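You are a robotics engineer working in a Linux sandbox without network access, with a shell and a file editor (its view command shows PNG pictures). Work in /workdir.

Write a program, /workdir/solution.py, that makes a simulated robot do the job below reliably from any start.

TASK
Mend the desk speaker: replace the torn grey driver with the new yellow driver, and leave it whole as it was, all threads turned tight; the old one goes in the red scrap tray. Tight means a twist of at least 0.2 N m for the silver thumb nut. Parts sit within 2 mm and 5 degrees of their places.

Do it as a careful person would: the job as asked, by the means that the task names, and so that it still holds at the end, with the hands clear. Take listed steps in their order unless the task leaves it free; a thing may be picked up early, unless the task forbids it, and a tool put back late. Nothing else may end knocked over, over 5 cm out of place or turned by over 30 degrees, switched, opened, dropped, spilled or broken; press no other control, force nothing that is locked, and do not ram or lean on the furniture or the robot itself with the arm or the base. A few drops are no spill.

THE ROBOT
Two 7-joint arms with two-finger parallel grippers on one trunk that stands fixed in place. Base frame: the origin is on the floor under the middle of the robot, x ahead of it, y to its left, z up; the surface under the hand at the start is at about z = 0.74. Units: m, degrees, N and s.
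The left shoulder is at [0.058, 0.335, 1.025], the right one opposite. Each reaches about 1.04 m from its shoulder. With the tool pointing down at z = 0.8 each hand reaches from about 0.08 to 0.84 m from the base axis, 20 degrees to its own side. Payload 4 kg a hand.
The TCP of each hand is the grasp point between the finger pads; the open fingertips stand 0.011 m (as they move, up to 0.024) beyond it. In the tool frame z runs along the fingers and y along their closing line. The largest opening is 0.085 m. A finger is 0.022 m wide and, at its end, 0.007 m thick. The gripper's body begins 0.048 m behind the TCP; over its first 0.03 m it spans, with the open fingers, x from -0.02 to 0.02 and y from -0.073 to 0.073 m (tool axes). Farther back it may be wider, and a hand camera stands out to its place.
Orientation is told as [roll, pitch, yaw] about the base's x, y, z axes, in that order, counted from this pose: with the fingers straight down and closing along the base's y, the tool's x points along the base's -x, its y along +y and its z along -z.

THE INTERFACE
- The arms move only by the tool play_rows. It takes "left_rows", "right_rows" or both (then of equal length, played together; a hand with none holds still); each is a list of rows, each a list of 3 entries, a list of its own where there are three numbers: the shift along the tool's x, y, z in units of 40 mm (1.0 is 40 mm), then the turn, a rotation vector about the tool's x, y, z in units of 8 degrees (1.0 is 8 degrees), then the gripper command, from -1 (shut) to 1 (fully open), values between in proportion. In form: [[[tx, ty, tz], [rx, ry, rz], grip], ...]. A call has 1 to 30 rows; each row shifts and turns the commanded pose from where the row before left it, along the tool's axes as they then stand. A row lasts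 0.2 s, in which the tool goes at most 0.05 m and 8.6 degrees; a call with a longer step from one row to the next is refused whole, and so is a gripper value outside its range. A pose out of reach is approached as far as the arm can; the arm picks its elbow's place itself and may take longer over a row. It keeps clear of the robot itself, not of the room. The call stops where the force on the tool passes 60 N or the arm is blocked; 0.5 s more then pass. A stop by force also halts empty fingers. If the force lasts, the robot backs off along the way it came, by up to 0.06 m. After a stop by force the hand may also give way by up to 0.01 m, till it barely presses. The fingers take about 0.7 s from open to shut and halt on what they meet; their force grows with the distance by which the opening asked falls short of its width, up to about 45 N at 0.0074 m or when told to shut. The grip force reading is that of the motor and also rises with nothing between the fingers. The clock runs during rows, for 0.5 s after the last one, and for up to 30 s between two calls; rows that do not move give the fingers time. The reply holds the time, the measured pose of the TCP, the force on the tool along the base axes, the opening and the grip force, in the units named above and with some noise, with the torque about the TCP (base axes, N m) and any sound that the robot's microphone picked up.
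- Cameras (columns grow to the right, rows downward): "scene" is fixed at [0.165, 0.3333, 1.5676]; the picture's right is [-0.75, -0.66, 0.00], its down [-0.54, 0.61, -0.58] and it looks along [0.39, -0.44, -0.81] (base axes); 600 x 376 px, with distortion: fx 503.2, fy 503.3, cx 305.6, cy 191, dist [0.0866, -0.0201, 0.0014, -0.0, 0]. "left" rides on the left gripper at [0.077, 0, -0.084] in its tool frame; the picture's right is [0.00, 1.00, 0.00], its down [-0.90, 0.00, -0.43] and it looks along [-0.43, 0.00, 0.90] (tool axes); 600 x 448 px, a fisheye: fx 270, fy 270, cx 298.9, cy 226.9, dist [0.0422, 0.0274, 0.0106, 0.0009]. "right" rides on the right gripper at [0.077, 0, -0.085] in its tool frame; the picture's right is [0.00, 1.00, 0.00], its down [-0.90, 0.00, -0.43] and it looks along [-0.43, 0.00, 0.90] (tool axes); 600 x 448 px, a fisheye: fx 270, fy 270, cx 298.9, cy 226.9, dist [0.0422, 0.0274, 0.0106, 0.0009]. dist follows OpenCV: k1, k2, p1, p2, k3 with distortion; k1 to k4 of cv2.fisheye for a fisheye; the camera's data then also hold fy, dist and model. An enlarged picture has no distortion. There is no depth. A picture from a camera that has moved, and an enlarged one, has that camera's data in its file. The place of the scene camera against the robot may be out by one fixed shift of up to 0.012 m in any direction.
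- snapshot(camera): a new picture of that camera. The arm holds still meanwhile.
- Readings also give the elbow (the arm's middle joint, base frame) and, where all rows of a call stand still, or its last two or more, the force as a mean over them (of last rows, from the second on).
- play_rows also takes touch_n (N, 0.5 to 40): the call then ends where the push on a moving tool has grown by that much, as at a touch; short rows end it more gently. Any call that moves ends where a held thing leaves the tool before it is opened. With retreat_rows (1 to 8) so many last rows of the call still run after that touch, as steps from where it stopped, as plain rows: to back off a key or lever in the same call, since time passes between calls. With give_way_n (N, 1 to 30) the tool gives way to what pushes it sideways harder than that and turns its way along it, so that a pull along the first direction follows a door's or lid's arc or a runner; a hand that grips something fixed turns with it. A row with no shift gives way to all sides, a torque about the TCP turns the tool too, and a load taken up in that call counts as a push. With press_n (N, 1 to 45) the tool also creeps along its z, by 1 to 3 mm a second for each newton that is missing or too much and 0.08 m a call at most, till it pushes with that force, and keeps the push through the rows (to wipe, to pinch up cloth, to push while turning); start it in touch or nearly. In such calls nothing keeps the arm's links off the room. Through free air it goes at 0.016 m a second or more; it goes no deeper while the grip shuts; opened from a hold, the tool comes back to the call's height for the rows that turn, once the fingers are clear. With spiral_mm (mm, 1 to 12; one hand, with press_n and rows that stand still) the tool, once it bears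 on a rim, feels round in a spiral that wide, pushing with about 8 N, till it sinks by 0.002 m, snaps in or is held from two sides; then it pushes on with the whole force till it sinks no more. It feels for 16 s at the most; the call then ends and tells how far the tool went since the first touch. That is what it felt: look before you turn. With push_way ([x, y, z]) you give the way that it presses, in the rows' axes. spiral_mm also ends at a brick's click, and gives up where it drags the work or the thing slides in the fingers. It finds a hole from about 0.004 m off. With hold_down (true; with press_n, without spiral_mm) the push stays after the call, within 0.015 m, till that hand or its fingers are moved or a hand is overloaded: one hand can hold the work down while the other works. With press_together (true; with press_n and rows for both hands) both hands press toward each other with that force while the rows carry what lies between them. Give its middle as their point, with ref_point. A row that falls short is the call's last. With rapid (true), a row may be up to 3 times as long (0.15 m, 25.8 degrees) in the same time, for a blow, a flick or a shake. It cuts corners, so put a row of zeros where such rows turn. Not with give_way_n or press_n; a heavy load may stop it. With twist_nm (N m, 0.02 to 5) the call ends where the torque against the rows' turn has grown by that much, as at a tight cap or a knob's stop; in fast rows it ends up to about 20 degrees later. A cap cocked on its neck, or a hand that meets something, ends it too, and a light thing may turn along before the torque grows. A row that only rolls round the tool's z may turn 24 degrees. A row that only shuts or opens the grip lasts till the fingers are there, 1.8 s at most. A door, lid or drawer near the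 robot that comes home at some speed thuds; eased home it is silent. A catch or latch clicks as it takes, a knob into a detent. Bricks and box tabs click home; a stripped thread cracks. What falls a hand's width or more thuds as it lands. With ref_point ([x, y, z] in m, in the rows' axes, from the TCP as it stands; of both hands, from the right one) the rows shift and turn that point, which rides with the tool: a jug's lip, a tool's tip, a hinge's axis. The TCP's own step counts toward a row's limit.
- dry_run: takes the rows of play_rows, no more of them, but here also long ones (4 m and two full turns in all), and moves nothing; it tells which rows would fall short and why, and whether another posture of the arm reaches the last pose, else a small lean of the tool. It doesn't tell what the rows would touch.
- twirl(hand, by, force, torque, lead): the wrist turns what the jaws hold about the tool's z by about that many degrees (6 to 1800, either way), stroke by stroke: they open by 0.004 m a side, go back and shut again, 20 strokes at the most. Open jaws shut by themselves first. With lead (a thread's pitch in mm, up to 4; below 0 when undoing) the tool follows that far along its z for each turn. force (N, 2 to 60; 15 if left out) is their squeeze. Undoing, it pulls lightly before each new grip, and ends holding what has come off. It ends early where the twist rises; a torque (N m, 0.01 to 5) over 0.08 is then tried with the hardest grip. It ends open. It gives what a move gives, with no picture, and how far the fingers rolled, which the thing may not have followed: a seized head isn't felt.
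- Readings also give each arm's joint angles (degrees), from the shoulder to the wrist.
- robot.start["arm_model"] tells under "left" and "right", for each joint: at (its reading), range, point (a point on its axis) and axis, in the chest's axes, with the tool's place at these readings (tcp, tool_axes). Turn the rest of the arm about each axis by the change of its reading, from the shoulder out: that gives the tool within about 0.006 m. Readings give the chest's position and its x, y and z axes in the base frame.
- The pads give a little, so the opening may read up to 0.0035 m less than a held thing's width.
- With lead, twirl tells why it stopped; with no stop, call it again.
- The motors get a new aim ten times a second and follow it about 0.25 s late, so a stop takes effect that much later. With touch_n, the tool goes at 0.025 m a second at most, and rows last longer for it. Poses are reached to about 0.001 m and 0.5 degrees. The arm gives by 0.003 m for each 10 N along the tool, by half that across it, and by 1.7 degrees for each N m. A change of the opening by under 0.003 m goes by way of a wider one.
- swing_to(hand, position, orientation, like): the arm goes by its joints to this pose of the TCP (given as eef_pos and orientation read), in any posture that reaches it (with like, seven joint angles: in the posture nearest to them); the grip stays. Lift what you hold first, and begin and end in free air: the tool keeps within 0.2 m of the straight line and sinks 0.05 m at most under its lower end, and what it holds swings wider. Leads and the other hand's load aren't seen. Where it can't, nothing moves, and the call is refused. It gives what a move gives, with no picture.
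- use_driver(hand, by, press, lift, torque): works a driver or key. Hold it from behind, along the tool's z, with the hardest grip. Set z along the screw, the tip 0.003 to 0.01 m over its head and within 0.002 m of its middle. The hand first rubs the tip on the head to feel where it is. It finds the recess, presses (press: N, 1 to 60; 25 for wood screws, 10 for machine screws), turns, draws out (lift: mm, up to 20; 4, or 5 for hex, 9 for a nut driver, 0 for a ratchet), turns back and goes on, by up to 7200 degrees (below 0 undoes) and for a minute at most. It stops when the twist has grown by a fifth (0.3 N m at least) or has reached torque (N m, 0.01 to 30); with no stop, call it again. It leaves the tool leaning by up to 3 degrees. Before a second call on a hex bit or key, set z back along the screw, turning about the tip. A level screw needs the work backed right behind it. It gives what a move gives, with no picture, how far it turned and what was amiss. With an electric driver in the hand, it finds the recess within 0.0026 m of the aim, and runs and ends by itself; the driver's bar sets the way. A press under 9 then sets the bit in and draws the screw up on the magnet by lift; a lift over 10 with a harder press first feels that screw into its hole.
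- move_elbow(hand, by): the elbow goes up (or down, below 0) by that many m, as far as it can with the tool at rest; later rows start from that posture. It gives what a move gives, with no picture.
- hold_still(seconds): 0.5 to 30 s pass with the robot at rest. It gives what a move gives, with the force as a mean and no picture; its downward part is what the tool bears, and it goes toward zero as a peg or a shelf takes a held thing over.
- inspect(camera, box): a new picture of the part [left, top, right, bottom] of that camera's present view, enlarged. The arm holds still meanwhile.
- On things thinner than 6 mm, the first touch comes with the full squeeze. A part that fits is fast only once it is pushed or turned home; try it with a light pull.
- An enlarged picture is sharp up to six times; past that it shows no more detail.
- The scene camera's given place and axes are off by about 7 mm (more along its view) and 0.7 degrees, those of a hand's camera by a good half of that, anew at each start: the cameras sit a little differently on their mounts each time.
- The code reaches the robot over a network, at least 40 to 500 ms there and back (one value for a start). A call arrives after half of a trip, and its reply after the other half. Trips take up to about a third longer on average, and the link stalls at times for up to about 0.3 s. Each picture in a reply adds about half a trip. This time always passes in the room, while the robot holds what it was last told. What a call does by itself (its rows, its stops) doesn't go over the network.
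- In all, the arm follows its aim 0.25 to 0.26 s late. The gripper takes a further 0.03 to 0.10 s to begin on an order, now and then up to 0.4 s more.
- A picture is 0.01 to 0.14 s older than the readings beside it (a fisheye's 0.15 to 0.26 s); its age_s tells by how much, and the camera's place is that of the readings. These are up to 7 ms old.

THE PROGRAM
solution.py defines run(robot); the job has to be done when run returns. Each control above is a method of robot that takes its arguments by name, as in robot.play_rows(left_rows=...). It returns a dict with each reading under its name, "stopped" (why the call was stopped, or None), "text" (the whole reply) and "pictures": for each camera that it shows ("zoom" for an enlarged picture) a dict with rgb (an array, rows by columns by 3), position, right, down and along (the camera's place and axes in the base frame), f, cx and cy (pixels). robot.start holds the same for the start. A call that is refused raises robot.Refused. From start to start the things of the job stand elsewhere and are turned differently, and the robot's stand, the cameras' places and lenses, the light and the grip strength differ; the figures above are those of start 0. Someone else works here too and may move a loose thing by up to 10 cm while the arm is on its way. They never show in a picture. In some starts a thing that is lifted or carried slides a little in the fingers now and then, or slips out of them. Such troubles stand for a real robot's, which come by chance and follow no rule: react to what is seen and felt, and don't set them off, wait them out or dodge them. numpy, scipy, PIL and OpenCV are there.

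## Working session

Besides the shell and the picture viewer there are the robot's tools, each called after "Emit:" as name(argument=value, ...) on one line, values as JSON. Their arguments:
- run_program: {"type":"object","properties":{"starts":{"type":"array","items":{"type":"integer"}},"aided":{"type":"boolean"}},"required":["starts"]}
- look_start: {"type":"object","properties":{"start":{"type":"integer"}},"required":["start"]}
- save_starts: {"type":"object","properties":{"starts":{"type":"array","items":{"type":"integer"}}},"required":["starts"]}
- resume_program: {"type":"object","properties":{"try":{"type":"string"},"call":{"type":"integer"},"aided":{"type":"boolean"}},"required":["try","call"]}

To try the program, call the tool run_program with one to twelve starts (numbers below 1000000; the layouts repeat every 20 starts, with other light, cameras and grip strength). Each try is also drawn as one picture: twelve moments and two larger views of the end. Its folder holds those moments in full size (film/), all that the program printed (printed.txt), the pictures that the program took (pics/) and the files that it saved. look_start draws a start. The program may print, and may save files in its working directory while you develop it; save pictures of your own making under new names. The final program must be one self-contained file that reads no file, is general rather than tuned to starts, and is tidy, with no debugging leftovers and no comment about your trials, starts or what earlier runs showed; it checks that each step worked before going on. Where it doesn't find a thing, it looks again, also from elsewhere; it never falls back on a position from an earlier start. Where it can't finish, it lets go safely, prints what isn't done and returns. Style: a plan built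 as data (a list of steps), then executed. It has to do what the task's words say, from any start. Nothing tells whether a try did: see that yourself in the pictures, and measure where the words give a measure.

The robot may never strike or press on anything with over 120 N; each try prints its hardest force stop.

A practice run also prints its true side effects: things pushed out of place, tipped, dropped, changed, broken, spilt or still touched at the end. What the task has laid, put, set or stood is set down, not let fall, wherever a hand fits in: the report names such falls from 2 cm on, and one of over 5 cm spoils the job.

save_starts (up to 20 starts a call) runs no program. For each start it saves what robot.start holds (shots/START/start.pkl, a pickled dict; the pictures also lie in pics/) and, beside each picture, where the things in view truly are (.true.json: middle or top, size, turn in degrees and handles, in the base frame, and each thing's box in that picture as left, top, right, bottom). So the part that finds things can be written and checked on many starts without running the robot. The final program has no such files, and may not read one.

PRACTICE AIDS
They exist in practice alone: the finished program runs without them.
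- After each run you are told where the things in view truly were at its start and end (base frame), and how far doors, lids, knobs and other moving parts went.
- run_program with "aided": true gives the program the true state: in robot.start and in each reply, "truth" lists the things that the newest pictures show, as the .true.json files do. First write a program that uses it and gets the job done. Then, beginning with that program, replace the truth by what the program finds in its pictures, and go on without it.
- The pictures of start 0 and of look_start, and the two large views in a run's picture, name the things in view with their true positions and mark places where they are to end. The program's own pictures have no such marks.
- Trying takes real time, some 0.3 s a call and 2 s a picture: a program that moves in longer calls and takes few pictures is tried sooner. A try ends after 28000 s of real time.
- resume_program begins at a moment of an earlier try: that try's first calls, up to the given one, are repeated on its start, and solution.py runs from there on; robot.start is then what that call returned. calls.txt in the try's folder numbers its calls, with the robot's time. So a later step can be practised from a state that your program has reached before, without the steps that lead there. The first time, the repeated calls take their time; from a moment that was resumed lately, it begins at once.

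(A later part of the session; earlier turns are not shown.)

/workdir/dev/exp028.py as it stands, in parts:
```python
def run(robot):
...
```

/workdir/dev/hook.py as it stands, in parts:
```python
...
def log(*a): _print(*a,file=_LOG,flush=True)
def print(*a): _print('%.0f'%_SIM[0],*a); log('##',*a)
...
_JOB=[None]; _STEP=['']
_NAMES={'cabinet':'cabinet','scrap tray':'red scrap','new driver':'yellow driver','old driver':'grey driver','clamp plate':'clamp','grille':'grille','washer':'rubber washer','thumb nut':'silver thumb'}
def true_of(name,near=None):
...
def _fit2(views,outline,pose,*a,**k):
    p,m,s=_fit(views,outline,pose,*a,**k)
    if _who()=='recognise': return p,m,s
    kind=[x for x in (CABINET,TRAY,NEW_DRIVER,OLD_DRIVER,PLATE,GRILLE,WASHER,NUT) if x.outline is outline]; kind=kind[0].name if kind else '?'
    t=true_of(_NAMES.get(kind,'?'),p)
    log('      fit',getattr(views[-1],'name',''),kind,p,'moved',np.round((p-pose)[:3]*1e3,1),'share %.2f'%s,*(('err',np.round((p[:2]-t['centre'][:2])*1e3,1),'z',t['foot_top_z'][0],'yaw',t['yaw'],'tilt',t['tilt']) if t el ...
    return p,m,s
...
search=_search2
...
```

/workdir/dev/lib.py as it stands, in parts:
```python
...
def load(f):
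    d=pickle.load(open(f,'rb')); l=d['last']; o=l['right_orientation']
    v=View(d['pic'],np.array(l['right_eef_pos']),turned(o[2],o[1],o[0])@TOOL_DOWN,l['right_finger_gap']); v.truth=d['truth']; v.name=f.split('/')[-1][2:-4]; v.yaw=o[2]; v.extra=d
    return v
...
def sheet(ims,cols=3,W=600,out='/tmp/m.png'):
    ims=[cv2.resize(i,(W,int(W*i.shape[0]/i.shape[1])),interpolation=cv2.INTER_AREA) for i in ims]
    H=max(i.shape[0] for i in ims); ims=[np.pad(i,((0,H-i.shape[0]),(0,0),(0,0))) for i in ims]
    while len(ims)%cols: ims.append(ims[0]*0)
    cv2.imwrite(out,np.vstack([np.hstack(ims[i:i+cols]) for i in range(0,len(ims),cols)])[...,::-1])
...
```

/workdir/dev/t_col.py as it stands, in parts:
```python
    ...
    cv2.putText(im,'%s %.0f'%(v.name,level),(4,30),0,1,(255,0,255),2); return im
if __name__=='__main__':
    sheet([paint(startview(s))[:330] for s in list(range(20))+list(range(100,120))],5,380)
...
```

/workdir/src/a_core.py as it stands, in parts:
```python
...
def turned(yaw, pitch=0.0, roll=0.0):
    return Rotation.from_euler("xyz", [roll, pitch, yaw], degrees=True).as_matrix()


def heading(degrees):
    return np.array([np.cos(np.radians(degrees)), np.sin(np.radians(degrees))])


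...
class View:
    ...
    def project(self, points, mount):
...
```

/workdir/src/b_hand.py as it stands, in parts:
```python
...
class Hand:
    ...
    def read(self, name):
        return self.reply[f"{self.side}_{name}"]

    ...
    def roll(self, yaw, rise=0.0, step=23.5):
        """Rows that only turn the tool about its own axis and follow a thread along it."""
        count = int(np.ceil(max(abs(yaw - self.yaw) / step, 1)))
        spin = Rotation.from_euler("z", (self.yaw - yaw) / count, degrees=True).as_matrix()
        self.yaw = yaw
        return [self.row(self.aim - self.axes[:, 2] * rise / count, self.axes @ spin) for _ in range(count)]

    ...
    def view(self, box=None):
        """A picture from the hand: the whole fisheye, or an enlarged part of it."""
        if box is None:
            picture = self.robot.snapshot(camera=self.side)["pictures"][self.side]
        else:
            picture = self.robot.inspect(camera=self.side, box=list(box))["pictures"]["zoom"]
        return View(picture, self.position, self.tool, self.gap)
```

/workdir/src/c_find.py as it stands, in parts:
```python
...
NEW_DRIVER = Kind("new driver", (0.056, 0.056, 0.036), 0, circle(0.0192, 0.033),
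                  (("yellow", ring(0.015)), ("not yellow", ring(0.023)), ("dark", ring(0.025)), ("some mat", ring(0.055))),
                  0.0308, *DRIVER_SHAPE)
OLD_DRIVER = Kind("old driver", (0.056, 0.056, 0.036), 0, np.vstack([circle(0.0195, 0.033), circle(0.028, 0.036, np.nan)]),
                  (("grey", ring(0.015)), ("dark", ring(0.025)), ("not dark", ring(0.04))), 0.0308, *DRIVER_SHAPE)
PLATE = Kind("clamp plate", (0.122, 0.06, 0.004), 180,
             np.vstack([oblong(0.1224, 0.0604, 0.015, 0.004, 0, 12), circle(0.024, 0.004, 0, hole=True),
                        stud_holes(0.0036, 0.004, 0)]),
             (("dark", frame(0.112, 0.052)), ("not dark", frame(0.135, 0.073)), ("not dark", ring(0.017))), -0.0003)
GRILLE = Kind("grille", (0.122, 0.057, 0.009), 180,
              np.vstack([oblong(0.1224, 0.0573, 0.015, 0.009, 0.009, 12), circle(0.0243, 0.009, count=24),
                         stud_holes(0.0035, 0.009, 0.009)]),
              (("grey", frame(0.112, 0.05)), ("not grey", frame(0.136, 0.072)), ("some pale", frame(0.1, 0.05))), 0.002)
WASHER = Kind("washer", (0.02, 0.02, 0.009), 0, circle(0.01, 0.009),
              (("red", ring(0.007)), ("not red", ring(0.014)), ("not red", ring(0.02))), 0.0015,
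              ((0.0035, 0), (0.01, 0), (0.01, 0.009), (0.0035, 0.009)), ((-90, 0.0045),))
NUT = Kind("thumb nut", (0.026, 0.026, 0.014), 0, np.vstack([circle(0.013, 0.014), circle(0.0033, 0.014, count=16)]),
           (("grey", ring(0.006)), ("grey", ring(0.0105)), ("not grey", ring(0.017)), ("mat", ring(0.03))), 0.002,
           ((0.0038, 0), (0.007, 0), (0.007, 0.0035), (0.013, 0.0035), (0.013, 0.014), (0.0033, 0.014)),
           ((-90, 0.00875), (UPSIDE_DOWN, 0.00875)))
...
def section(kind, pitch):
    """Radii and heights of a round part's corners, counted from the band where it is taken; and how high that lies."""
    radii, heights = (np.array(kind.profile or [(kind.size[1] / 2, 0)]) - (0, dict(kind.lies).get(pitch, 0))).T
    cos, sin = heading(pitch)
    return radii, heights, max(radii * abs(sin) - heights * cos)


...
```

```bash
cd /workdir/runs; grep -a -E 'RECOG|strays|^==|^##' 028_start0/log.txt | cut -c1-260 | head -70
```

```text
== stow left hand sim 0 real 0
== take posture sim 2 real 2
== survey sim 2 real 2
== calibrate sim 6 real 10
== dropped new driver sim 18 real 27
## dropped new driver: the new driver has left the fingers
      RECOG 025_hunt new driver [ 0.5234 -0.2007  0.74    0.      0.      0.    ] share 0.04 [(0, -47, np.float64(0.04), np.float64(0.06)), (-68, -49, np.float64(0.07), np.float64(0.26)), (-180, -65, np.float64(0.04), np.float64(0.06))] true [0.551, -0.302, 0.
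      strays [[0.314, -0.092], [0.315, -0.5], [0.55, -0.31], [0.56, -0.275], [0.575, -0.113], [0.619, -0.061], [0.624, -0.288], [0.62, -0.237], [0.676, -0.333], [0.655, -0.098], [0.673, -0.135], [0.683, -0.186]]
      RECOG 029_hunt new driver [   0.5517   -0.3022    0.77      0.     -180.        0.    ] share 0.49 [(0, -24, np.float64(0.25), np.float64(0.55)), (-68, -25, np.float64(0.28), np.float64(0.43)), (-180, -2, np.float64(0.49), np.float64(0.77))] true [0.551,
      RECOG 031_hunt new driver [   0.5514   -0.302     0.77      0.     -180.        0.    ] share 0.59 [(0, -26, np.float64(0.24), np.float64(0.55)), (-68, -30, np.float64(0.28), np.float64(0.39)), (-180, 12, np.float64(0.59), np.float64(0.74))] true [0.551,
      RECOG 033_hunt new driver [  0.65    -0.238    0.7675   0.     -68.6    181.9506] share 0.30 [(0, -35, np.float64(0.15), np.float64(0.21)), (-68, -29, np.float64(0.3), np.float64(0.39)), (-180, -35, np.float64(0.23), np.float64(0.23))] true [0.551, -0.30
      RECOG 035_hunt new driver [  0.5589  -0.0686   0.8375   0.     -68.6    352.2819] share 0.23 [(0, -35, np.float64(0.2), np.float64(0.27)), (-68, -30, np.float64(0.23), np.float64(0.6)), (-180, -48, np.float64(0.12), np.float64(0.29))] true [0.551, -0.302
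      RECOG 037_hunt new driver [ 0.5281 -0.0884  0.831   0.      0.      0.    ] share 0.22 [(0, -29, np.float64(0.22), np.float64(0.43)), (-68, -33, np.float64(0.19), np.float64(0.45)), (-180, -41, np.float64(0.17), np.float64(0.28))] true [0.551, -0.302, 0.
      RECOG 039_hunt new driver [ 0.5258 -0.0058  0.831   0.      0.      0.    ] share 0.17 [(0, -33, np.float64(0.17), np.float64(0.31)), (-68, -43, np.float64(0.2), np.float64(0.43)), (-180, -35, np.float64(0.22), np.float64(0.37))] true [0.551, -0.302, 0.7
      RECOG 041_hunt new driver [  0.5576   0.2171   0.7715   0.     -68.6     -0.4121] share 0.31 [(0, -33, np.float64(0.16), np.float64(0.28)), (-68, -21, np.float64(0.31), np.float64(0.47)), (-180, -51, np.float64(0.14), np.float64(0.31))] true [0.551, -0.3
      strays [[0.353, -0.246], [0.54, 0.298], [0.553, -0.306], [0.621, -0.238], [0.67, -0.131], [0.688, -0.184], [0.71, -0.124], [0.73, -0.1], [0.858, -0.277], [0.873, -0.286]]
      RECOG 045_hunt new driver [   0.5516   -0.3019    0.77      0.     -180.        0.    ] share 0.60 [(0, -18, np.float64(0.32), np.float64(0.56)), (-68, -51, np.float64(0.11), np.float64(0.49)), (-180, 13, np.float64(0.6), np.float64(0.73))] true [0.551, 
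      RECOG 047_hunt new driver [ 0.3066 -0.245   0.74    0.      0.      0.    ] share 0.10 [(0, -39, np.float64(0.1), np.float64(0.15)), (-68, -52, np.float64(0.14), np.float64(0.27)), (-180, -48, np.float64(0.16), np.float64(0.18))] true [0.551, -0.302, 0.7
      RECOG 049_hunt new driver [  0.642   -0.2732   0.7675   0.     -68.6    182.9629] share 0.24 [(0, -41, np.float64(0.13), np.float64(0.26)), (-68, -23, np.float64(0.24), np.float64(0.44)), (-180, -48, np.float64(0.12), np.float64(0.21))] true [0.551, -0.3
      RECOG 051_hunt new driver [  0.7065  -0.2255   0.7675   0.     -68.6    184.2867] share 0.58 [(0, -30, np.float64(0.21), np.float64(0.22)), (-68, 11, np.float64(0.58), np.float64(0.42)), (-180, -44, np.float64(0.16), np.float64(0.25))] true [0.551, -0.30
      RECOG 053_hunt new driver [ 0.497 -0.088  0.831  0.     0.     0.   ] share 0.28 [(0, -24, np.float64(0.28), np.float64(0.44)), (-68, -26, np.float64(0.26), np.float64(0.42)), (-180, -38, np.float64(0.19), np.float64(0.32))] true [0.551, -0.302, 0.758] -
      RECOG 055_hunt new driver [   0.5351    0.0477    0.77      0.     -180.        0.    ] share 0.25 [(0, -37, np.float64(0.14), np.float64(0.24)), (-68, -36, np.float64(0.21), np.float64(0.47)), (-180, -32, np.float64(0.25), np.float64(0.34))] true [0.551
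      RECOG 057_hunt new driver [0.637  0.1656 0.744  0.     0.     0.    ] share 0.15 [(0, -36, np.float64(0.15), np.float64(0.24)), (-68, -49, np.float64(0.12), np.float64(0.5)), (-180, -51, np.float64(0.11), np.float64(0.2))] true [0.551, -0.302, 0.758] -16
      strays [[0.309, -0.03], [0.428, 0.222], [0.462, 0.184], [0.487, -0.163], [0.523, -0.168], [0.539, -0.306], [0.703, 0.317], [0.575, -0.289], [0.757, 0.164], [0.629, 0.002], [0.649, -0.104], [0.644, -0.195], [0.677, -0.192], [0.7, -0.177], [0.711, -0.124],
      RECOG 061_hunt new driver [ 0.5262 -0.1451  0.81    0.      0.      0.    ] share 0.16 [(0, -37, np.float64(0.16), np.float64(0.22)), (-68, -55, np.float64(0.07), np.float64(0.32)), (-180, -48, np.float64(0.12), np.float64(0.2))] true [0.551, -0.302, 0.7
      RECOG 063_hunt new driver [ 0.532  -0.1421  0.81    0.      0.      0.    ] share 0.09 [(0, -45, np.float64(0.09), np.float64(0.26)), (-68, -53, np.float64(0.14), np.float64(0.3)), (-180, -52, np.float64(0.09), np.float64(0.18))] true [0.551, -0.302, 0.7
      RECOG 065_hunt new driver [   0.5514   -0.3026    0.77      0.     -180.        0.    ] share 0.50 [(0, -26, np.float64(0.24), np.float64(0.54)), (-68, -33, np.float64(0.26), np.float64(0.39)), (-180, 0, np.float64(0.5), np.float64(0.66))] true [0.551, -
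      RECOG 067_hunt new driver [   0.5517   -0.3023    0.77      0.     -180.        0.    ] share 0.54 [(0, -20, np.float64(0.3), np.float64(0.6)), (-68, -53, np.float64(0.09), np.float64(0.49)), (-180, 5, np.float64(0.54), np.float64(0.74))] true [0.551, -0
      RECOG 069_hunt new driver [  0.4982  -0.0864   0.8585   0.     -68.6     47.7983] share 0.28 [(0, -34, np.float64(0.18), np.float64(0.5)), (-68, -24, np.float64(0.28), np.float64(0.47)), (-180, -35, np.float64(0.21), np.float64(0.33))] true [0.551, -0.30
      RECOG 071_hunt new driver [ 0.5023 -0.0576  0.831   0.      0.      0.    ] share 0.12 [(0, -33, np.float64(0.12), np.float64(0.22)), (-68, -37, np.float64(0.17), np.float64(0.43)), (-180, -39, np.float64(0.19), np.float64(0.32))] true [0.551, -0.302, 0.
      RECOG 073_hunt new driver [0.5791 0.2091 0.744  0.     0.     0.    ] share 0.12 [(0, -39, np.float64(0.12), np.float64(0.24)), (-68, -49, np.float64(0.12), np.float64(0.49)), (-180, -49, np.float64(0.12), np.float64(0.21))] true [0.551, -0.302, 0.758] -
      strays [[0.331, -0.158], [0.397, 0.03], [0.431, 0.063], [0.559, -0.307], [0.647, -0.118], [0.645, -0.25], [0.649, -0.283], [0.654, -0.314], [0.703, -0.121], [0.716, -0.09], [0.849, -0.309]]
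      RECOG 077_hunt new driver [   0.5515   -0.3022    0.77      0.     -180.        0.    ] share 0.46 [(0, -26, np.float64(0.24), np.float64(0.54)), (-68, -39, np.float64(0.22), np.float64(0.39)), (-180, -6, np.float64(0.46), np.float64(0.69))] true [0.551,
      RECOG 079_hunt new driver [ 0.2892 -0.1306  0.74    0.      0.      0.    ] share 0.22 [(0, -29, np.float64(0.22), np.float64(0.21)), (-68, -42, np.float64(0.21), np.float64(0.33)), (-180, -46, np.float64(0.17), np.float64(0.2))] true [0.551, -0.302, 0.7
      RECOG 081_hunt new driver [  0.675   -0.2363   0.7675   0.     -68.6    184.5376] share 0.33 [(0, -38, np.float64(0.13), np.float64(0.2)), (-68, -25, np.float64(0.33), np.float64(0.49)), (-180, -46, np.float64(0.16), np.float64(0.22))] true [0.551, -0.30
      RECOG 083_hunt new driver [  0.675   -0.2309   0.7675   0.     -68.6    184.8726] share 0.27 [(0, -37, np.float64(0.14), np.float64(0.19)), (-68, -20, np.float64(0.27), np.float64(0.49)), (-180, -43, np.float64(0.16), np.float64(0.22))] true [0.551, -0.3
      RECOG 085_hunt new driver [  0.4972  -0.0865   0.8585   0.     -68.6     61.9322] share 0.23 [(0, -29, np.float64(0.22), np.float64(0.46)), (-68, -29, np.float64(0.23), np.float64(0.44)), (-180, -31, np.float64(0.25), np.float64(0.33))] true [0.551, -0.3
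      RECOG 087_hunt new driver [ 0.5066 -0.0575  0.831   0.      0.      0.    ] share 0.12 [(0, -35, np.float64(0.12), np.float64(0.23)), (-68, -40, np.float64(0.14), np.float64(0.48)), (-180, -41, np.float64(0.18), np.float64(0.35))] true [0.551, -0.302, 0.
      RECOG 089_hunt new driver [0.5817 0.2076 0.744  0.     0.     0.    ] share 0.15 [(0, -36, np.float64(0.15), np.float64(0.25)), (-68, -45, np.float64(0.15), np.float64(0.49)), (-180, -54, np.float64(0.08), np.float64(0.21))] true [0.551, -0.302, 0.758] -
## dropped new driver: the new driver can't be found
      RECOG 094_hunt new driver [ 0.4985 -0.2856  0.74    0.      0.      0.    ] share 0.02 [(0, -39, np.float64(0.02), np.float64(0.07)), (-68, -47, np.float64(0.09), np.float64(0.28)), (-180, -60, np.float64(0.03), np.float64(0.07))] true [0.551, -0.302, 0.
      strays [[0.316, -0.1], [0.314, -0.503], [0.55, -0.307], [0.56, -0.275], [0.625, 0.046], [0.629, 0.001], [0.649, -0.104], [0.644, -0.206], [0.649, -0.278], [0.655, -0.315], [0.697, -0.323], [0.679, -0.191]]
      RECOG 098_hunt new driver [   0.5511   -0.302     0.77      0.     -180.        0.    ] share 0.55 [(0, -25, np.float64(0.25), np.float64(0.55)), (-68, -34, np.float64(0.25), np.float64(0.39)), (-180, 6, np.float64(0.55), np.float64(0.76))] true [0.551, 
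      RECOG 100_hunt new driver [   0.5525   -0.3023    0.77      0.     -180.        0.    ] share 0.34 [(0, -25, np.float64(0.25), np.float64(0.54)), (-68, -33, np.float64(0.26), np.float64(0.4)), (-180, -21, np.float64(0.34), np.float64(0.76))] true [0.551,
      RECOG 102_hunt new driver [ 0.6665 -0.1656  0.74    0.      0.      0.    ] share 0.17 [(0, -36, np.float64(0.17), np.float64(0.19)), (-68, -42, np.float64(0.21), np.float64(0.39)), (-180, -48, np.float64(0.12), np.float64(0.2))] true [0.551, -0.302, 0.7
      RECOG 104_hunt new driver [  0.6653  -0.2428   0.7675   0.     -68.6    184.1759] share 0.39 [(0, -34, np.float64(0.17), np.float64(0.23)), (-68, -9, np.float64(0.39), np.float64(0.51)), (-180, -45, np.float64(0.15), np.float64(0.22))] true [0.551, -0.30
      RECOG 106_hunt new driver [ 0.4969 -0.0879  0.831   0.      0.      0.    ] share 0.25 [(0, -27, np.float64(0.25), np.float64(0.46)), (-68, -28, np.float64(0.24), np.float64(0.46)), (-180, -42, np.float64(0.16), np.float64(0.32))] true [0.551, -0.302, 0.
      RECOG 108_hunt new driver [   0.5342    0.0478    0.77      0.     -180.        0.    ] share 0.20 [(0, -40, np.float64(0.1), np.float64(0.23)), (-68, -47, np.float64(0.13), np.float64(0.43)), (-180, -38, np.float64(0.2), np.float64(0.32))] true [0.551, 
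      RECOG 110_hunt new driver [  0.607    0.2573   0.7715   0.     -68.6    263.462 ] share 0.18 [(0, -42, np.float64(0.09), np.float64(0.25)), (-68, -41, np.float64(0.18), np.float64(0.5)), (-180, -49, np.float64(0.12), np.float64(0.22))] true [0.551, -0.30
      strays [[0.348, -0.241], [0.535, 0.299], [0.553, -0.305], [0.639, -0.21], [0.671, -0.132], [0.688, -0.184], [0.711, -0.123], [0.729, -0.099], [0.763, -0.46], [0.841, -0.289], [0.879, -0.315], [0.879, -0.304]]
      RECOG 114_hunt new driver [   0.5515   -0.3021    0.77      0.     -180.        0.    ] share 0.52 [(0, -20, np.float64(0.3), np.float64(0.58)), (-68, -39, np.float64(0.22), np.float64(0.39)), (-180, 2, np.float64(0.52), np.float64(0.76))] true [0.551, -
      RECOG 116_hunt new driver [ 0.298  -0.2034  0.74    0.      0.      0.    ] share 0.19 [(0, -31, np.float64(0.19), np.float64(0.15)), (-68, -48, np.float64(0.17), np.float64(0.27)), (-180, -42, np.float64(0.18), np.float64(0.18))] true [0.551, -0.302, 0.
      RECOG 118_hunt new driver [ 0.6708 -0.2183  0.74    0.      0.      0.    ] share 0.16 [(0, -34, np.float64(0.16), np.float64(0.19)), (-68, -37, np.float64(0.25), np.float64(0.36)), (-180, -46, np.float64(0.17), np.float64(0.19))] true [0.551, -0.302, 0.
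      RECOG 120_hunt new driver [  0.7137  -0.1702   0.7675   0.     -68.6    311.5235] share 0.39 [(0, -31, np.float64(0.22), np.float64(0.22)), (-68, -16, np.float64(0.39), np.float64(0.47)), (-180, -39, np.float64(0.2), np.float64(0.18))] true [0.551, -0.30
      RECOG 122_hunt new driver [  0.5192  -0.0895   0.8585   0.     -68.6    104.1467] share 0.20 [(0, -33, np.float64(0.19), np.float64(0.36)), (-68, -32, np.float64(0.2), np.float64(0.39)), (-180, -42, np.float64(0.16), np.float64(0.37))] true [0.551, -0.30
      RECOG 124_hunt new driver [0.5217 0.0496 0.74   0.     0.     0.    ] share 0.15 [(0, -39, np.float64(0.15), np.float64(0.19)), (-68, -46, np.float64(0.18), np.float64(0.38)), (-180, -42, np.float64(0.16), np.float64(0.26))] true [0.551, -0.302, 0.758] -
      RECOG 126_hunt new driver [0.6399 0.1657 0.744  0.     0.     0.    ] share 0.13 [(0, -36, np.float64(0.13), np.float64(0.27)), (-68, -49, np.float64(0.12), np.float64(0.45)), (-180, -47, np.float64(0.14), np.float64(0.3))] true [0.551, -0.302, 0.758] -1
      strays [[0.308, -0.03], [0.428, 0.226], [0.462, 0.188], [0.538, -0.305], [0.7, 0.317], [0.575, -0.289], [0.763, 0.163], [0.634, 0.043], [0.639, -0.007], [0.644, -0.052], [0.658, -0.113], [0.66, -0.187], [0.684, -0.186], [0.725, -0.095]]
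      RECOG 130_hunt new driver [   0.5516   -0.3021    0.77      0.     -180.        0.    ] share 0.60 [(0, -26, np.float64(0.24), np.float64(0.57)), (-68, -38, np.float64(0.22), np.float64(0.39)), (-180, 12, np.float64(0.6), np.float64(0.73))] true [0.551, 
      RECOG 132_hunt new driver [   0.5516   -0.3022    0.77      0.     -180.        0.    ] share 0.54 [(0, -28, np.float64(0.21), np.float64(0.55)), (-68, -39, np.float64(0.22), np.float64(0.38)), (-180, 5, np.float64(0.54), np.float64(0.77))] true [0.551, 
      RECOG 134_hunt new driver [  0.693   -0.2418   0.7675   0.     -68.6    185.6911] share 0.45 [(0, -28, np.float64(0.22), np.float64(0.24)), (-68, -7, np.float64(0.45), np.float64(0.44)), (-180, -41, np.float64(0.18), np.float64(0.25))] true [0.551, -0.30
      RECOG 136_hunt new driver [  0.7004  -0.1361   0.7675   0.     -68.6    176.6456] share 0.24 [(0, -39, np.float64(0.12), np.float64(0.21)), (-68, -38, np.float64(0.24), np.float64(0.34)), (-180, -43, np.float64(0.16), np.float64(0.24))] true [0.551, -0.3
      RECOG 138_hunt new driver [  0.4998  -0.088    0.8585   0.     -68.6     71.0226] share 0.25 [(0, -38, np.float64(0.15), np.float64(0.43)), (-68, -26, np.float64(0.25), np.float64(0.44)), (-180, -45, np.float64(0.14), np.float64(0.33))] true [0.551, -0.3
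      RECOG 140_hunt new driver [ 0.5113 -0.0061  0.831   0.      0.      0.    ] share 0.16 [(0, -34, np.float64(0.16), np.float64(0.23)), (-68, -56, np.float64(0.06), np.float64(0.38)), (-180, -36, np.float64(0.22), np.float64(0.33))] true [0.551, -0.302, 0.
      RECOG 142_hunt new driver [0.5785 0.2087 0.744  0.     0.     0.    ] share 0.08 [(0, -43, np.float64(0.08), np.float64(0.25)), (-68, -46, np.float64(0.15), np.float64(0.48)), (-180, -48, np.float64(0.12), np.float64(0.22))] true [0.551, -0.302, 0.758] -
      strays [[0.338, -0.162], [0.397, 0.03], [0.431, 0.065], [0.559, -0.308], [0.644, -0.199], [0.653, -0.099], [0.665, -0.275], [0.665, -0.257], [0.67, -0.297], [0.706, -0.122], [0.722, -0.095], [0.822, -0.309]]
      RECOG 146_hunt new driver [   0.5516   -0.3019    0.77      0.     -180.        0.    ] share 0.54 [(0, -18, np.float64(0.32), np.float64(0.57)), (-68, -35, np.float64(0.25), np.float64(0.39)), (-180, 4, np.float64(0.54), np.float64(0.77))] true [0.551, 
      RECOG 148_hunt new driver [ 0.2936 -0.1334  0.74    0.      0.      0.    ] share 0.24 [(0, -27, np.float64(0.24), np.float64(0.17)), (-68, -45, np.float64(0.19), np.float64(0.27)), (-180, -50, np.float64(0.13), np.float64(0.18))] true [0.551, -0.302, 0.
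      RECOG 150_hunt new driver [ 0.6843 -0.2173  0.74    0.      0.      0.    ] share 0.19 [(0, -31, np.float64(0.19), np.float64(0.2)), (-68, -36, np.float64(0.25), np.float64(0.35)), (-180, -39, np.float64(0.21), np.float64(0.2))] true [0.551, -0.302, 0.75
      RECOG 152_hunt new driver [  0.6923  -0.231    0.7675   0.     -68.6    186.0489] share 0.38 [(0, -38, np.float64(0.15), np.float64(0.2)), (-68, -17, np.float64(0.38), np.float64(0.49)), (-180, -45, np.float64(0.16), np.float64(0.22))] true [0.551, -0.30
```

```bash
cd /workdir/dev; cat > t_set.py <<'E'
from lib import *
NAMES={'new driver':'yellow driver','old driver':'grey driver','washer':'rubber washer','thumb nut':'silver thumb'}
KINDS={k.name:k for k in (NEW_DRIVER,OLD_DRIVER,WASHER,NUT,PLATE,GRILLE)}
def cases(pat='028*'):
    for r in sorted(glob.glob(f'/workdir/runs/{pat}/r_*.pkl')):
        d=pickle.load(open(r,'rb')); v=load(r.replace('/r_','/z_')); v.run=r.split('/')[-2]
        pl=d['places'].astype(float); mid=pl.mean(0)
        ts=[t for t in v.truth if NAMES[d['kind']] in t['name'] and 'centre' in t and t['foot_top_z'][0]<0.825 and t['foot_top_z'][0]>.7 and abs(np.array(t['centre'][:2])-mid[:2]).max()<0.05]
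        yield v,KINDS[d['kind']],pl,(ts[0] if ts else None)
if __name__=='__main__':
    import collections
    c=collections.Counter(); ims={}
    for v,k,pl,t in cases():
        key=(v.run,k.name,t and (tuple(t['centre']),t['tilt']))
        c[key]+=1
        if t and c[key] in (1,3):
            p=v.project(np.array(t['centre']),v.extra['mount']).astype(int); R=110 if 'driver' in k.name else 60
            im=np.pad(v.data['rgb'],((R,R),(R,R),(0,0)))[p[1]:p[1]+2*R,p[0]:p[0]+2*R]
            im=cv2.resize(im,(330,330),interpolation=cv2.INTER_CUBIC); cv2.putText(im,v.run[9:]+' '+v.name[:3]+' t%d'%t['tilt'],(4,20),0,0.6,(0,255,0),2); ims[key,c[key]]=im
    for k,n in c.items(): print(k,n)
    print(v.data['rgb'].shape)
    sheet(list(ims.values()),cols=5,W=330)
E
python3 t_set.py
```

```text
('028_start0', 'new driver', None) 102
('028_start0', 'new driver', ((0.551, -0.302, 0.758), 180)) 22
('028_start0', 'thumb nut', ((0.37, -0.154, 0.747), 0)) 3
('028_start0', 'thumb nut', None) 73
('028_start0', 'thumb nut', ((0.436, 0.257, 0.747), 0)) 10
('028_start0', 'washer', None) 55
('028_start0', 'washer', ((0.497, -0.343, 0.749), 90)) 2
('028_start12', 'new driver', None) 84
('028_start12', 'new driver', ((0.393, -0.297, 0.758), 180)) 16
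('028_start12', 'thumb nut', ((0.457, -0.285, 0.747), 180)) 2
('028_start12', 'thumb nut', ((0.339, -0.124, 0.753), 90)) 14
('028_start12', 'thumb nut', None) 75
('028_start12', 'washer', None) 46
('028_start17', 'new driver', None) 120
('028_start17', 'new driver', ((0.355, -0.269, 0.758), 180)) 20
('028_start17', 'thumb nut', None) 93
('028_start17', 'thumb nut', ((0.319, -0.046, 0.747), 180)) 3
('028_start17', 'thumb nut', ((0.45, -0.111, 0.753), 90)) 17
('028_start17', 'washer', None) 24
('028_start5', 'new driver', None) 34
('028_start5', 'new driver', ((0.537, 0.074, 0.758), 180)) 6
('028_start5', 'thumb nut', None) 120
('028_start5', 'washer', ((0.466, -0.226, 0.744), 0)) 1
(600, 600, 3)
```

View /tmp/m.png

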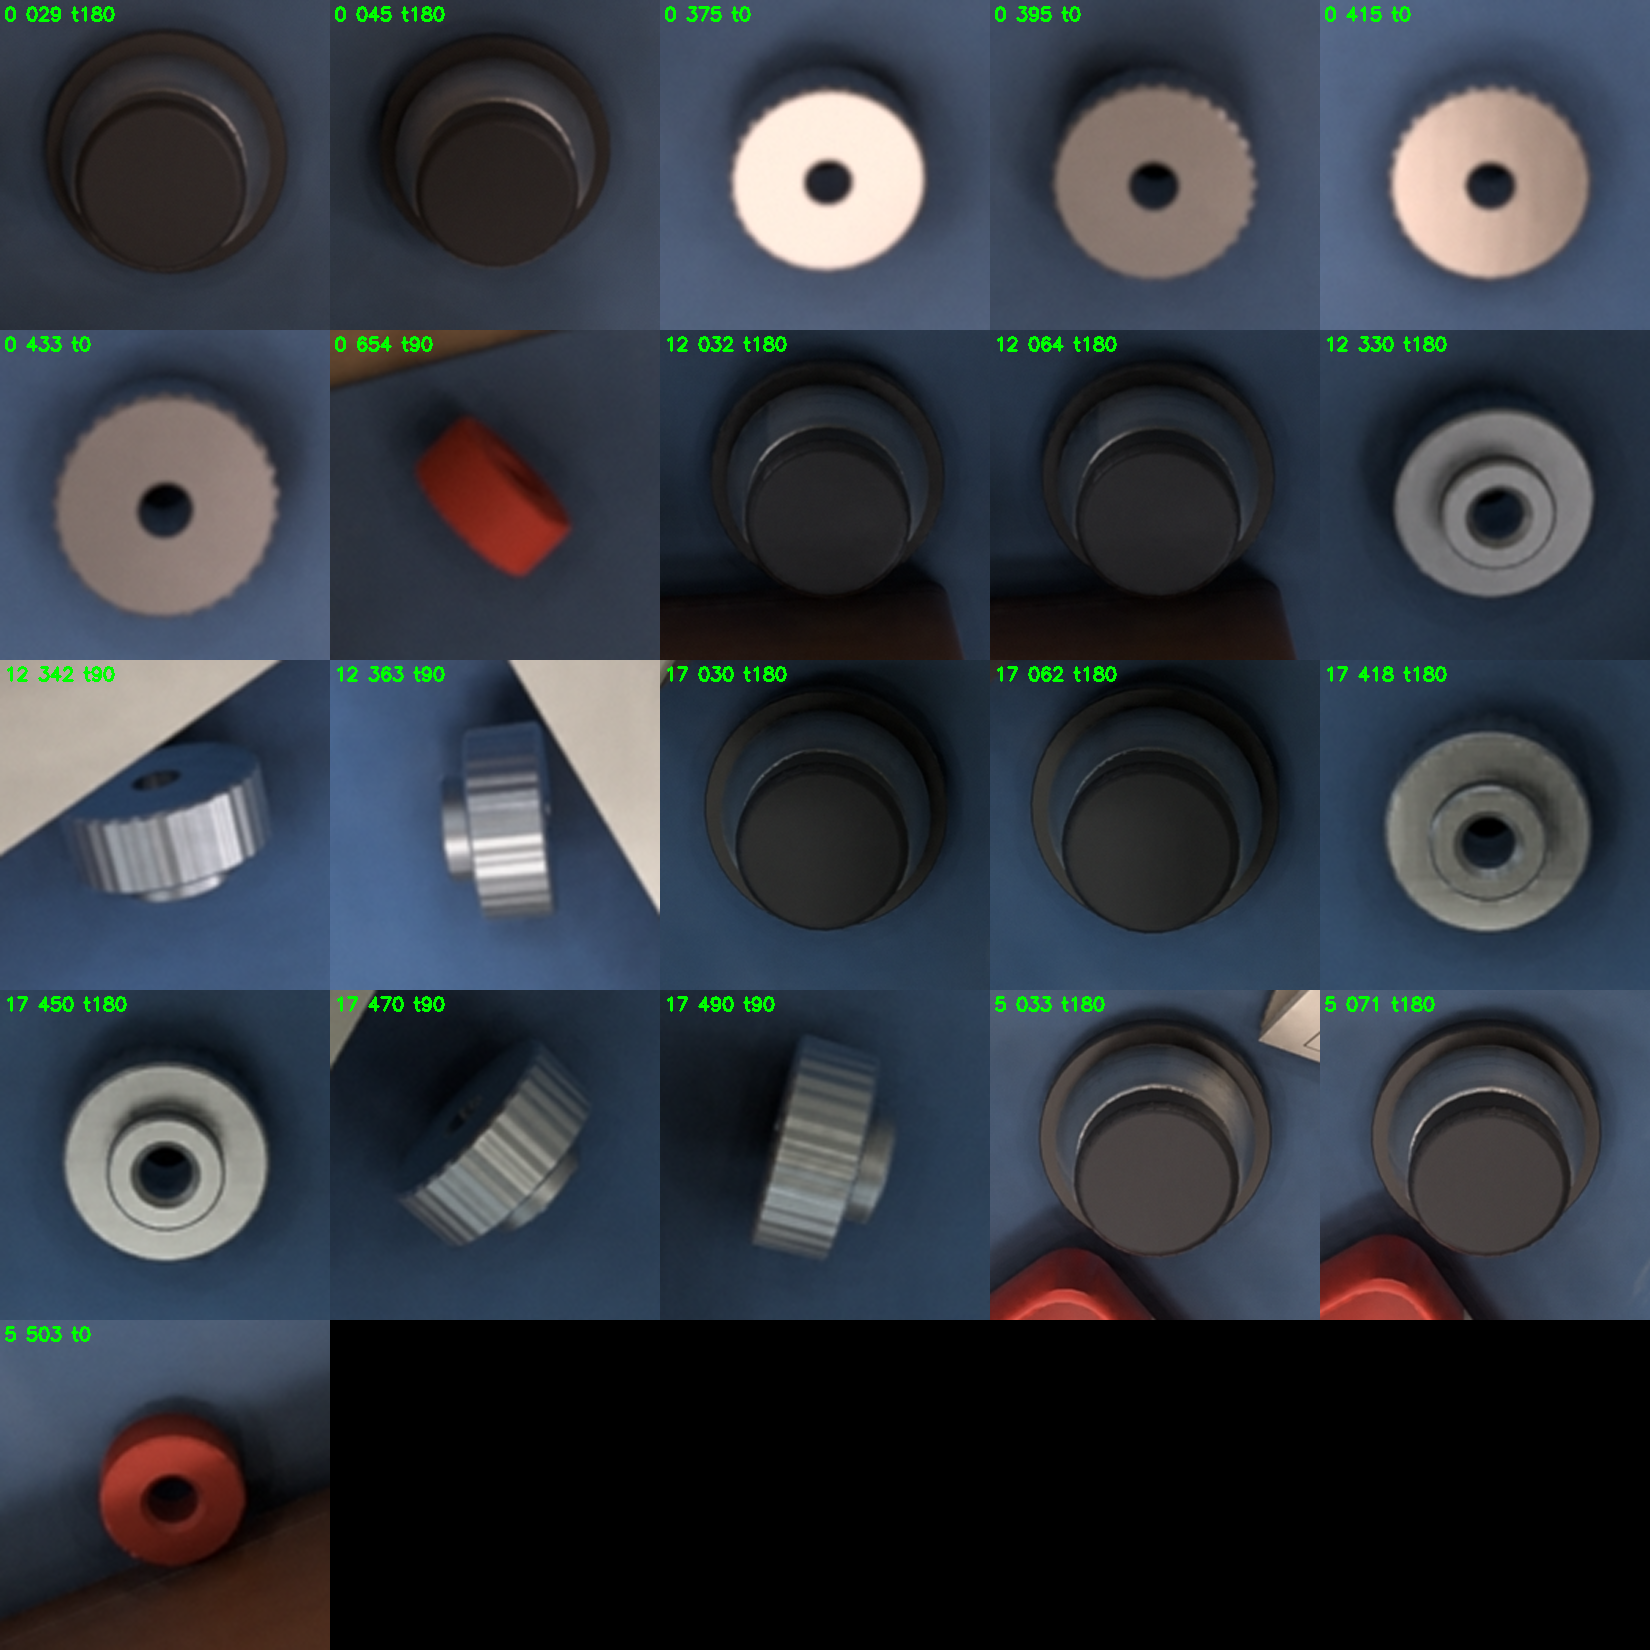

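```bash
cd /workdir/runs; ls | tr '\n' ' '; echo; grep -a -l -E 'left the fingers|left the tool|leaves the tool' */printed.txt | grep -v 028 | while read f; do echo "$f: $(grep -a -E 'left the fingers|left the tool' $f | head -3 | cut -c1-140)"; done; ls 027_start0 | grep -v pkl
```

```text
002_start0 003_start0 004_start10 004_start7 004_start8 005_start0 006_start0 007_start0 008_start0 009_start0 010_start0 011_start0 012_start0 013_start8 015_start10 015_start8 016_start10 017_start10 018_start7 019_start7 020_start0 020_start1 020_start11 020_start12 020_start2 020_start3 020_start4 020_start5 020_start6 020_start9 021_start0 021_start1 021_start3 021_start7 022_start0 022_start1 022_start13 022_start14 022_start3 022_start5 022_start7 022_start9 023_start9 024_start1 024_start13 024_start7 025_start0 025_start14 025_start15 025_start2 025_start4 025_start5 025_start6 025_start7 026_start0 027_start0 027_start11 027_start12 027_start4 027_start5 027_start6 027_start7 027_start9 028_start0 028_start12 028_start17 028_start5 
017_start10/printed.txt:  13 run          19.7 [ 0.5878 -0.3118  0.7841] y-195 e [2.3 0.3 2.4] [ 0.1 -0.5  0.1] F [1.3, -0.1, -0.3] T 0.0 g 0.0 28.5 j7 -23.4 el -0.3
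 15 run          20.9 [ 0.59   -0.3123  0.7846] y-195 e [-7.5  2.1  0.5] [ 0.1 -0.   0. ] F [0.2, 0.6, 0.1] T 0.01 g 0.0 31.0 j7 -23.2 el -0
020_start1/printed.txt: 29 shuffle new driver: stopped in row 7 (right hand): the held thing left the tool; the commanded pose is now the measured one
020_start3/printed.txt: 47 shuffle new driver: stopped in row 7 (right hand): the held thing left the tool; the commanded pose is now the measured one
021_start1/printed.txt: 335 scrap old driver: stopped in row 8 (right hand): the held thing left the tool; the commanded pose is now the measured one
022_start13/printed.txt: 327 remove clamp plate: stopped in row 13 (right hand): the held thing left the tool; the commanded pose is now the measured one
022_start3/printed.txt: 125 unscrew inner nut: stopped in row 17 (right hand): the held thing left the tool; the commanded pose is now the measured one
025_start14/printed.txt: 386 install new driver: stopped in row 9 (right hand): the held thing left the tool; the commanded pose is now the measured one
420 install new driver: stopped in row 3 (right hand): the held thing left the tool; the commanded pose is now the measured one
430 install new driver: stopped in row 3 (right hand): the held thing left the tool; the commanded pose is now the measured one
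025_start2/printed.txt: 286 unscrew outer nut: stopped in row 16 (right hand): the held thing left the tool; the commanded pose is now the measured one
calls.txt
film
film.png
log.txt
pics
printed.txt
solution.py
```

```bash
cd /workdir/runs; for r in 020_start1 020_start3 021_start1 022_start13 022_start3 025_start14 025_start2; do echo "=== $r"; grep -a -B2 -m1 'left the tool' $r/log.txt | grep -a -v view | cut -c1-150; python3 - <<E
import pickle,glob,re
L=open('$r/log.txt',errors='ignore').read().split('\n')
n=[int(l.split()[0]) for l in L if 'left the tool' in l and l[:3].strip().isdigit()]
fs=sorted(glob.glob('$r/z_*.pkl'),key=lambda f:int(f.split('z_')[1].split('_')[0]))
aft=[f for f in fs if n and int(f.split('z_')[1].split('_')[0])>n[0]][:2]
for f in aft[:1]:
    print(f,[(t['name'][:22],t['centre'],t['tilt']) for t in pickle.load(open(f,'rb'))['truth'] if 'centre' in t and re.search('driver|silver|rubber w|clamp',t['name'])])
E
done 2>&1 | cut -c1-600
```

```text
=== 020_start1
 19 travel       28.8 [ 0.4462 -0.2722  0.9218] y-315 e [  -5.8 -136.6   -0.7] [ 0.3 -0.1 -0.3] F [0.0, 2.0, 0.1] T -0.01 g 0.0 36.5 j7 -111.4 el -0.1
020_start1/z_022_find.pkl [('new yellow driver', [0.467, -0.363, 0.763], 69), ('black clamp plate', [0.452, -0.135, 0.82], 0), ('silver grille', [0.452, -0.135, 0.826], 0), ('red rubber washer', [0.486, -0.102, 0.835], 0), ('red rubber washer', [0.419, -0.169, 0.835], 0), ('silver thumb nut', [0.486, -0.102, 0.847], 0), ('silver thumb nut', [0.419, -0.169, 0.847], 0), ('torn grey driver', [0.452, -0.135, 0.8], 0)]
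=== 020_start3
 31 travel       47.1 [ 0.4285 -0.0683  0.923 ] y-271 e [-61.7  73.6   0.5] [-0.2 -0.1  0.2] F [3.8, -4.3, -0.4] T 0.03 g 0.0 14.5 j7 -94.9 el -0.0892
020_start3/z_034_find.pkl [('new yellow driver', [0.396, -0.045, 0.758], 0), ('black clamp plate', [0.49, -0.142, 0.82], 0), ('silver grille', [0.49, -0.142, 0.826], 0), ('red rubber washer', [0.491, -0.095, 0.835], 0), ('red rubber washer', [0.49, -0.189, 0.835], 0), ('silver thumb nut', [0.491, -0.095, 0.847], 0), ('silver thumb nut', [0.49, -0.189, 0.847], 0), ('torn grey driver', [0.49, -0.142, 0.8], 0)]
=== 021_start1
139 lower_over  330.7 [0.5095 0.1054 0.7943] y-146 e [ 0.1 -0.4 -0.2] [-0.3  0.1  0.2] F [-0.8, -0.3, -0.4] T -0.05 g 0.0693 0.1 j7 -20.8 el -0.1277  
140 lift        332.8 [0.5095 0.1051 0.7943] y-146 e [ 0.1 -0.6 -0.2] [ 0.   0.1 -0.3] F [-0.5, -0.1, 0.3] T 0.01 g 0.056 49.3 j7 -21.1 el -0.1294  
141 travel      335.1 [0.5112 0.1008 0.9233] y-146 e [ 0.3 -0.4  0.8] [ 0.2  0.2 -0.2] F [-0.1, -0.9, -0.3] T -0.02 g 0.0001 40.2 j7 -18.5 el -0.1457 
021_start1/z_144_find.pkl [('new yellow driver', [0.447, -0.336, 0.758], 0), ('black clamp plate', [0.369, 0.0, 0.742], 0), ('silver grille', [0.361, 0.13, 0.745], 0), ('red rubber washer', [0.28, -0.04, 0.744], 0), ('red rubber washer', [0.33, -0.26, 0.744], 0), ('silver thumb nut', [0.309, -0.1, 0.747], 0), ('silver thumb nut', [0.5, -0.229, 0.747], 0), ('torn grey driver', [0.526, 0.078, 0.767], 69)]
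=== 022_start13
117 pull        323.3 [ 0.4495 -0.1248  0.8734] y-300 e [-0.   0.  -0.2] [-0.1  0.1 -0.1] F [0.1, 0.4, 0.0] T 0.03 g 0.06 42.6 j7 -120.4 el -0.1287  
119 travel      327.1 [ 0.3401 -0.0299  0.7982] y-260 e [ 0.1  0.1 27.6] [-0.4 -0.3 -0.2] F [0.4, 0.0, 0.4] T 0.01 g 0.0 14.9 j7 -100.9 el -0.0987 STO
022_start13/z_122_find.pkl [('new yellow driver', [0.465, -0.349, 0.758], 0), ('black clamp plate', [0.327, -0.032, 0.742], 0), ('silver grille', [0.34, -0.311, 0.745], 0), ('red rubber washer', [0.26, 0.061, 0.744], 0), ('red rubber washer', [0.3, -0.19, 0.744], 0), ('silver thumb nut', [0.28, -0.121, 0.747], 0), ('silver thumb nut', [0.508, -0.23, 0.747], 0), ('torn grey driver', [0.45, -0.125, 0.8], 0)]
=== 022_start3
 42 lift        118.9 [ 0.4893 -0.1877  0.8773] y-111 e [-0.4  0.2  0.6] [ 0.2 -0.1  0. ] F [1.6, 1.1, 1.0] T -0.01 g 0.0255 43.1 j7 -1.6 el -0.4837  
 43 pull        120.7 [ 0.4894 -0.1882  0.8808] y-111 e [-0.3 -0.3  0.2] [ 0.2  0.  -0.1] F [-0.3, -0.5, 0.7] T 0.01 g 0.0255 42.5 j7 -1.3 el -0.4818 
 44 travel      125.4 [ 0.3987 -0.3101  0.8479] y-280 e [-1.3 -0.1 70.3] [-0.2  0.4 -0.1] F [1.3, 0.1, 0.5] T 0.01 g 0.0 36.4 j7 -72.8 el -0.2184 STOP
022_start3/z_047_find.pkl [('new yellow driver', [0.516, -0.3, 0.758], 0), ('black clamp plate', [0.49, -0.141, 0.82], 0), ('silver grille', [0.49, -0.141, 0.827], 0), ('red rubber washer', [0.488, -0.094, 0.835], 0), ('red rubber washer', [0.491, -0.188, 0.836], 0), ('silver thumb nut', [0.488, -0.094, 0.847], 0), ('silver thumb nut', [0.43, -0.326, 0.747], 180), ('torn grey driver', [0.489, -0.141, 0.8], 0)]
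=== 025_start14
159 lower_over  381.9 [ 0.458  -0.4695  0.7912] y-243 e [1.  0.1 0.7] [ 0.1  0.  -0.1] F [0.1, 0.2, 0.3] T 0.0 g 0.0696 0.1 j7 -30.4 el -0.3807  
160 lift        383.7 [ 0.4579 -0.4695  0.7916] y-243 e [0.6 0.1 0.9] [ 0.1  0.  -0.1] F [0.9, -0.5, 0.1] T 0.01 g 0.0556 47.9 j7 -30.4 el -0.3821  
161 travel      386.1 [ 0.3999 -0.3493  0.921 ] y-242 e [ 14.4 -23.2   8.5] [-0.2 -0.2 -0.2] F [-0.3, -0.1, -0.5] T 0.0 g 0.0 38.3 j7 -53.7 el -0.3195
025_start14/z_164_find.pkl [('new yellow driver', [0.558, -0.454, 0.758], 180), ('black clamp plate', [0.309, -0.48, 0.742], 0), ('silver grille', [0.291, -0.07, 0.745], 0), ('red rubber washer', [0.47, -0.209, 0.744], 0), ('red rubber washer', [0.4, -0.539, 0.744], 0), ('silver thumb nut', [0.419, -0.181, 0.747], 0), ('silver thumb nut', [0.326, -0.178, 0.747], 0), ('torn grey driver', [0.42, -0.073, 0.762], 0)]
=== 025_start2
 88 lift        279.0 [0.4617 0.0485 0.8774] y-86 e [ 0.4 -0.5  0.7] [-0.1 -0.  -0.1] F [0.7, -0.2, -0.1] T -0.01 g 0.0256 47.8 j7 16.6 el -0.2505  
 89 lift        280.7 [0.4615 0.0487 0.8824] y-86 e [ 0.2 -0.3  1.8] [ 0.   0.  -0.1] F [-0.2, -0.2, 0.6] T 0.02 g 0.0256 47.2 j7 16.8 el -0.2503  
 90 travel      285.8 [0.5604 0.0915 0.7783] y-150 e [0.4 1.5 0.7] [ 0.   0.1 -0.1] F [-0.1, -0.2, -1.4] T 0.0 g 0.0001 38.1 j7 -15.3 el -0.116 STOP  
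025_start2/z_093_find.pkl [('new yellow driver', [0.476, -0.258, 0.758], 0), ('black clamp plate', [0.453, 0.002, 0.82], 0), ('silver grille', [0.453, 0.002, 0.826], 0), ('red rubber washer', [0.462, 0.048, 0.835], 0), ('red rubber washer', [0.445, -0.044, 0.835], 0), ('silver thumb nut', [0.559, 0.093, 0.747], 0), ('silver thumb nut', [0.32, 0.062, 0.747], 0), ('torn grey driver', [0.453, 0.002, 0.8], 0)]
```

```bash
cd /workdir/dev; cat > rec2.py <<'E'
from t_set import *
def likeness(kind, pitch, yaw, eye):
    """What shows of a round part from a place beside its own: points on its edges, the ways along these, and points on top."""
    radii, heights, _ = section(kind, pitch)
    corners = np.column_stack([[0, *radii, 0], [heights[0], *heights, heights[-1]]])
    axes, edges, ways, tops = turned(yaw, pitch), [], [], []
    for (r0, z0), (r1, z1) in zip(corners[1:-2], corners[2:-1]):
        pass
E
cat > rec2.py <<'E'
from t_set import *
def likeness(kind, pitch, yaw, eye):
    radii, heights, _ = section(kind, pitch)
    axes = turned(yaw, pitch); eye = eye @ axes
    step = kind.size[1] / 16
    def visible(points):
        sight = points[:, None] + (eye - points)[:, None] * np.geomspace(0.002, 0.3, 40)[:, None]
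        return ~(np.hypot(sight[..., 0], sight[..., 1]) < np.interp(sight[..., 2], heights, radii, 0, 0) - 1e-5).any(1)
    def loop(r, z):
        out = heading(np.arange(0, 360, np.degrees(step / r))).T
        return np.column_stack([r * out, np.full(len(out), z)]), np.column_stack([out, np.zeros(len(out))])
    edges, ways, tops = [], [], []
    for r, z in zip(radii, heights):
        points, out = loop(r, z); keep = visible(points)
        edges.append(points[keep]); ways.append(np.cross([0, 0, 1], out)[keep])
    for k in range(len(radii) - 1):
        dr, dz = radii[k + 1] - radii[k], heights[k + 1] - heights[k]; L = np.hypot(dr, dz)
        n = int(np.ceil(L / step))
        for t in (np.arange(n) + 0.5) / n:
            points, out = loop(radii[k] + t * dr, heights[k] + t * dz)
            normal = (out * dz - (0, 0, dr)) / L
            facing = ((eye - points) * normal).sum(1)
            up = normal @ axes[2]
            tops.append(points[(up > 0.55) & (facing > 0) & visible(points)])
            side = (facing > 0) & ((np.roll(facing, 1) <= 0) | (np.roll(facing, -1) <= 0))
            if kind is NUT and radii[k] == radii[k+1] == 0.013: side = side | (up > 0.4) & (facing > 0) & (np.arange(len(up)) % 2 == 0)
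            side &= visible(points + normal * 1e-4)
            edges.append(points[side]); ways.append(((out * dr + (0, 0, dz)) / L)[side])
    return [np.vstack(x) @ axes.T for x in (edges, ways, tops)]
OWN={'washer':'red','thumb nut':'grey','new driver':'grey','old driver':'grey'}
def pixel_colours(view):
    def tints(rgb):
        log = np.log(rgb + 3)
        return log[..., 0] - log[..., 1], log[..., 2] - log[..., 1], rgb[..., 0]
    red, blue, light = tints(view.rgb)
    blueish = (blue - red > 0.3) & (blue > 0.1)
    mat_blue = np.median((blue - red)[blueish]) if blueish.any() else 0.55
    mat = blue - red > 0.45 * mat_blue
    return {'grey':~mat & (abs(red) < 0.3) & (blue > -0.4),'red':red>0.65}
def recog(view, mount, kind, places, soft=150, blur=1.5):
    slope = cv2.Sobel(view.rgb, -1, 1, 0) + 1j * cv2.Sobel(view.rgb, -1, 0, 1)
    grain = (slope ** 2).sum(2)
    grain = ndimage.gaussian_filter(grain / (abs(grain) + soft), blur)
    own = pixel_colours(view)[OWN[kind.name]]
    eye, found = view.eye(mount), []
    def at(image, pixels):
        column, row = np.clip(pixels + 0.5, 0, len(image) - 1).astype(int).T
        return image[row, column]
    for pitch in (0, *dict(kind.lies)):
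        lifted, tried = places + (0, 0, section(kind, pitch)[2]), []
        middle = lifted.mean(0)
        for yaw in np.arange(0, 360, 8) if pitch % 180 else [0]:
            edges, ways, tops = likeness(kind, pitch, yaw, eye - middle)
            along = (view.project(middle + edges + 1e-4 * ways, mount) - view.project(middle + edges, mount)) @ [1, -1j]
            e = -((along / abs(along)) ** 2 @ at(grain, view.project(edges + lifted[:, None], mount))).real / len(edges)
            k = np.argsort(-e)[:60]
            c = at(own, view.project(tops + lifted[k, None], mount)).mean(0)
            j = (e[k] * c).argmax()
            tried.append((e[k][j] * c[j], e[k][j], c[j], len(edges), *lifted[k[j]], 0, pitch, yaw))
        found.append(max(tried))
    return np.array(found)
def job(r):
    d=pickle.load(open(r,'rb')); v=load(r.replace('/r_','/z_')); pl=d['places'].astype(float); mid=pl.mean(0)
    ts=[t for t in v.truth if NAMES[d['kind']] in t['name'] and 'centre' in t and t['foot_top_z'][0]<0.825 and t['foot_top_z'][0]>.7 and abs(np.array(t['centre'][:2])-mid[:2]).max()<0.05]
    t0=time.time(); f=recog(v,v.extra['mount'],KINDS[d['kind']],pl)
    return r,d['kind'],ts[0] if ts else None,f,time.time()-t0
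if __name__=='__main__':
    from multiprocessing import Pool
    rs=sorted(glob.glob('/workdir/runs/028*/r_*.pkl'))
    R=Pool().map(job,rs[::int(sys.argv[1])],4); pickle.dump(R,open('/tmp/R.pkl','wb')); print(np.mean([r[4] for r in R]))
E
nproc; export OMP_NUM_THREADS=1; time python3 rec2.py 3
```

```text
2
3.5962194637128504
real	9m26.775s
user	15m53.004s
sys	2m44.328s
```

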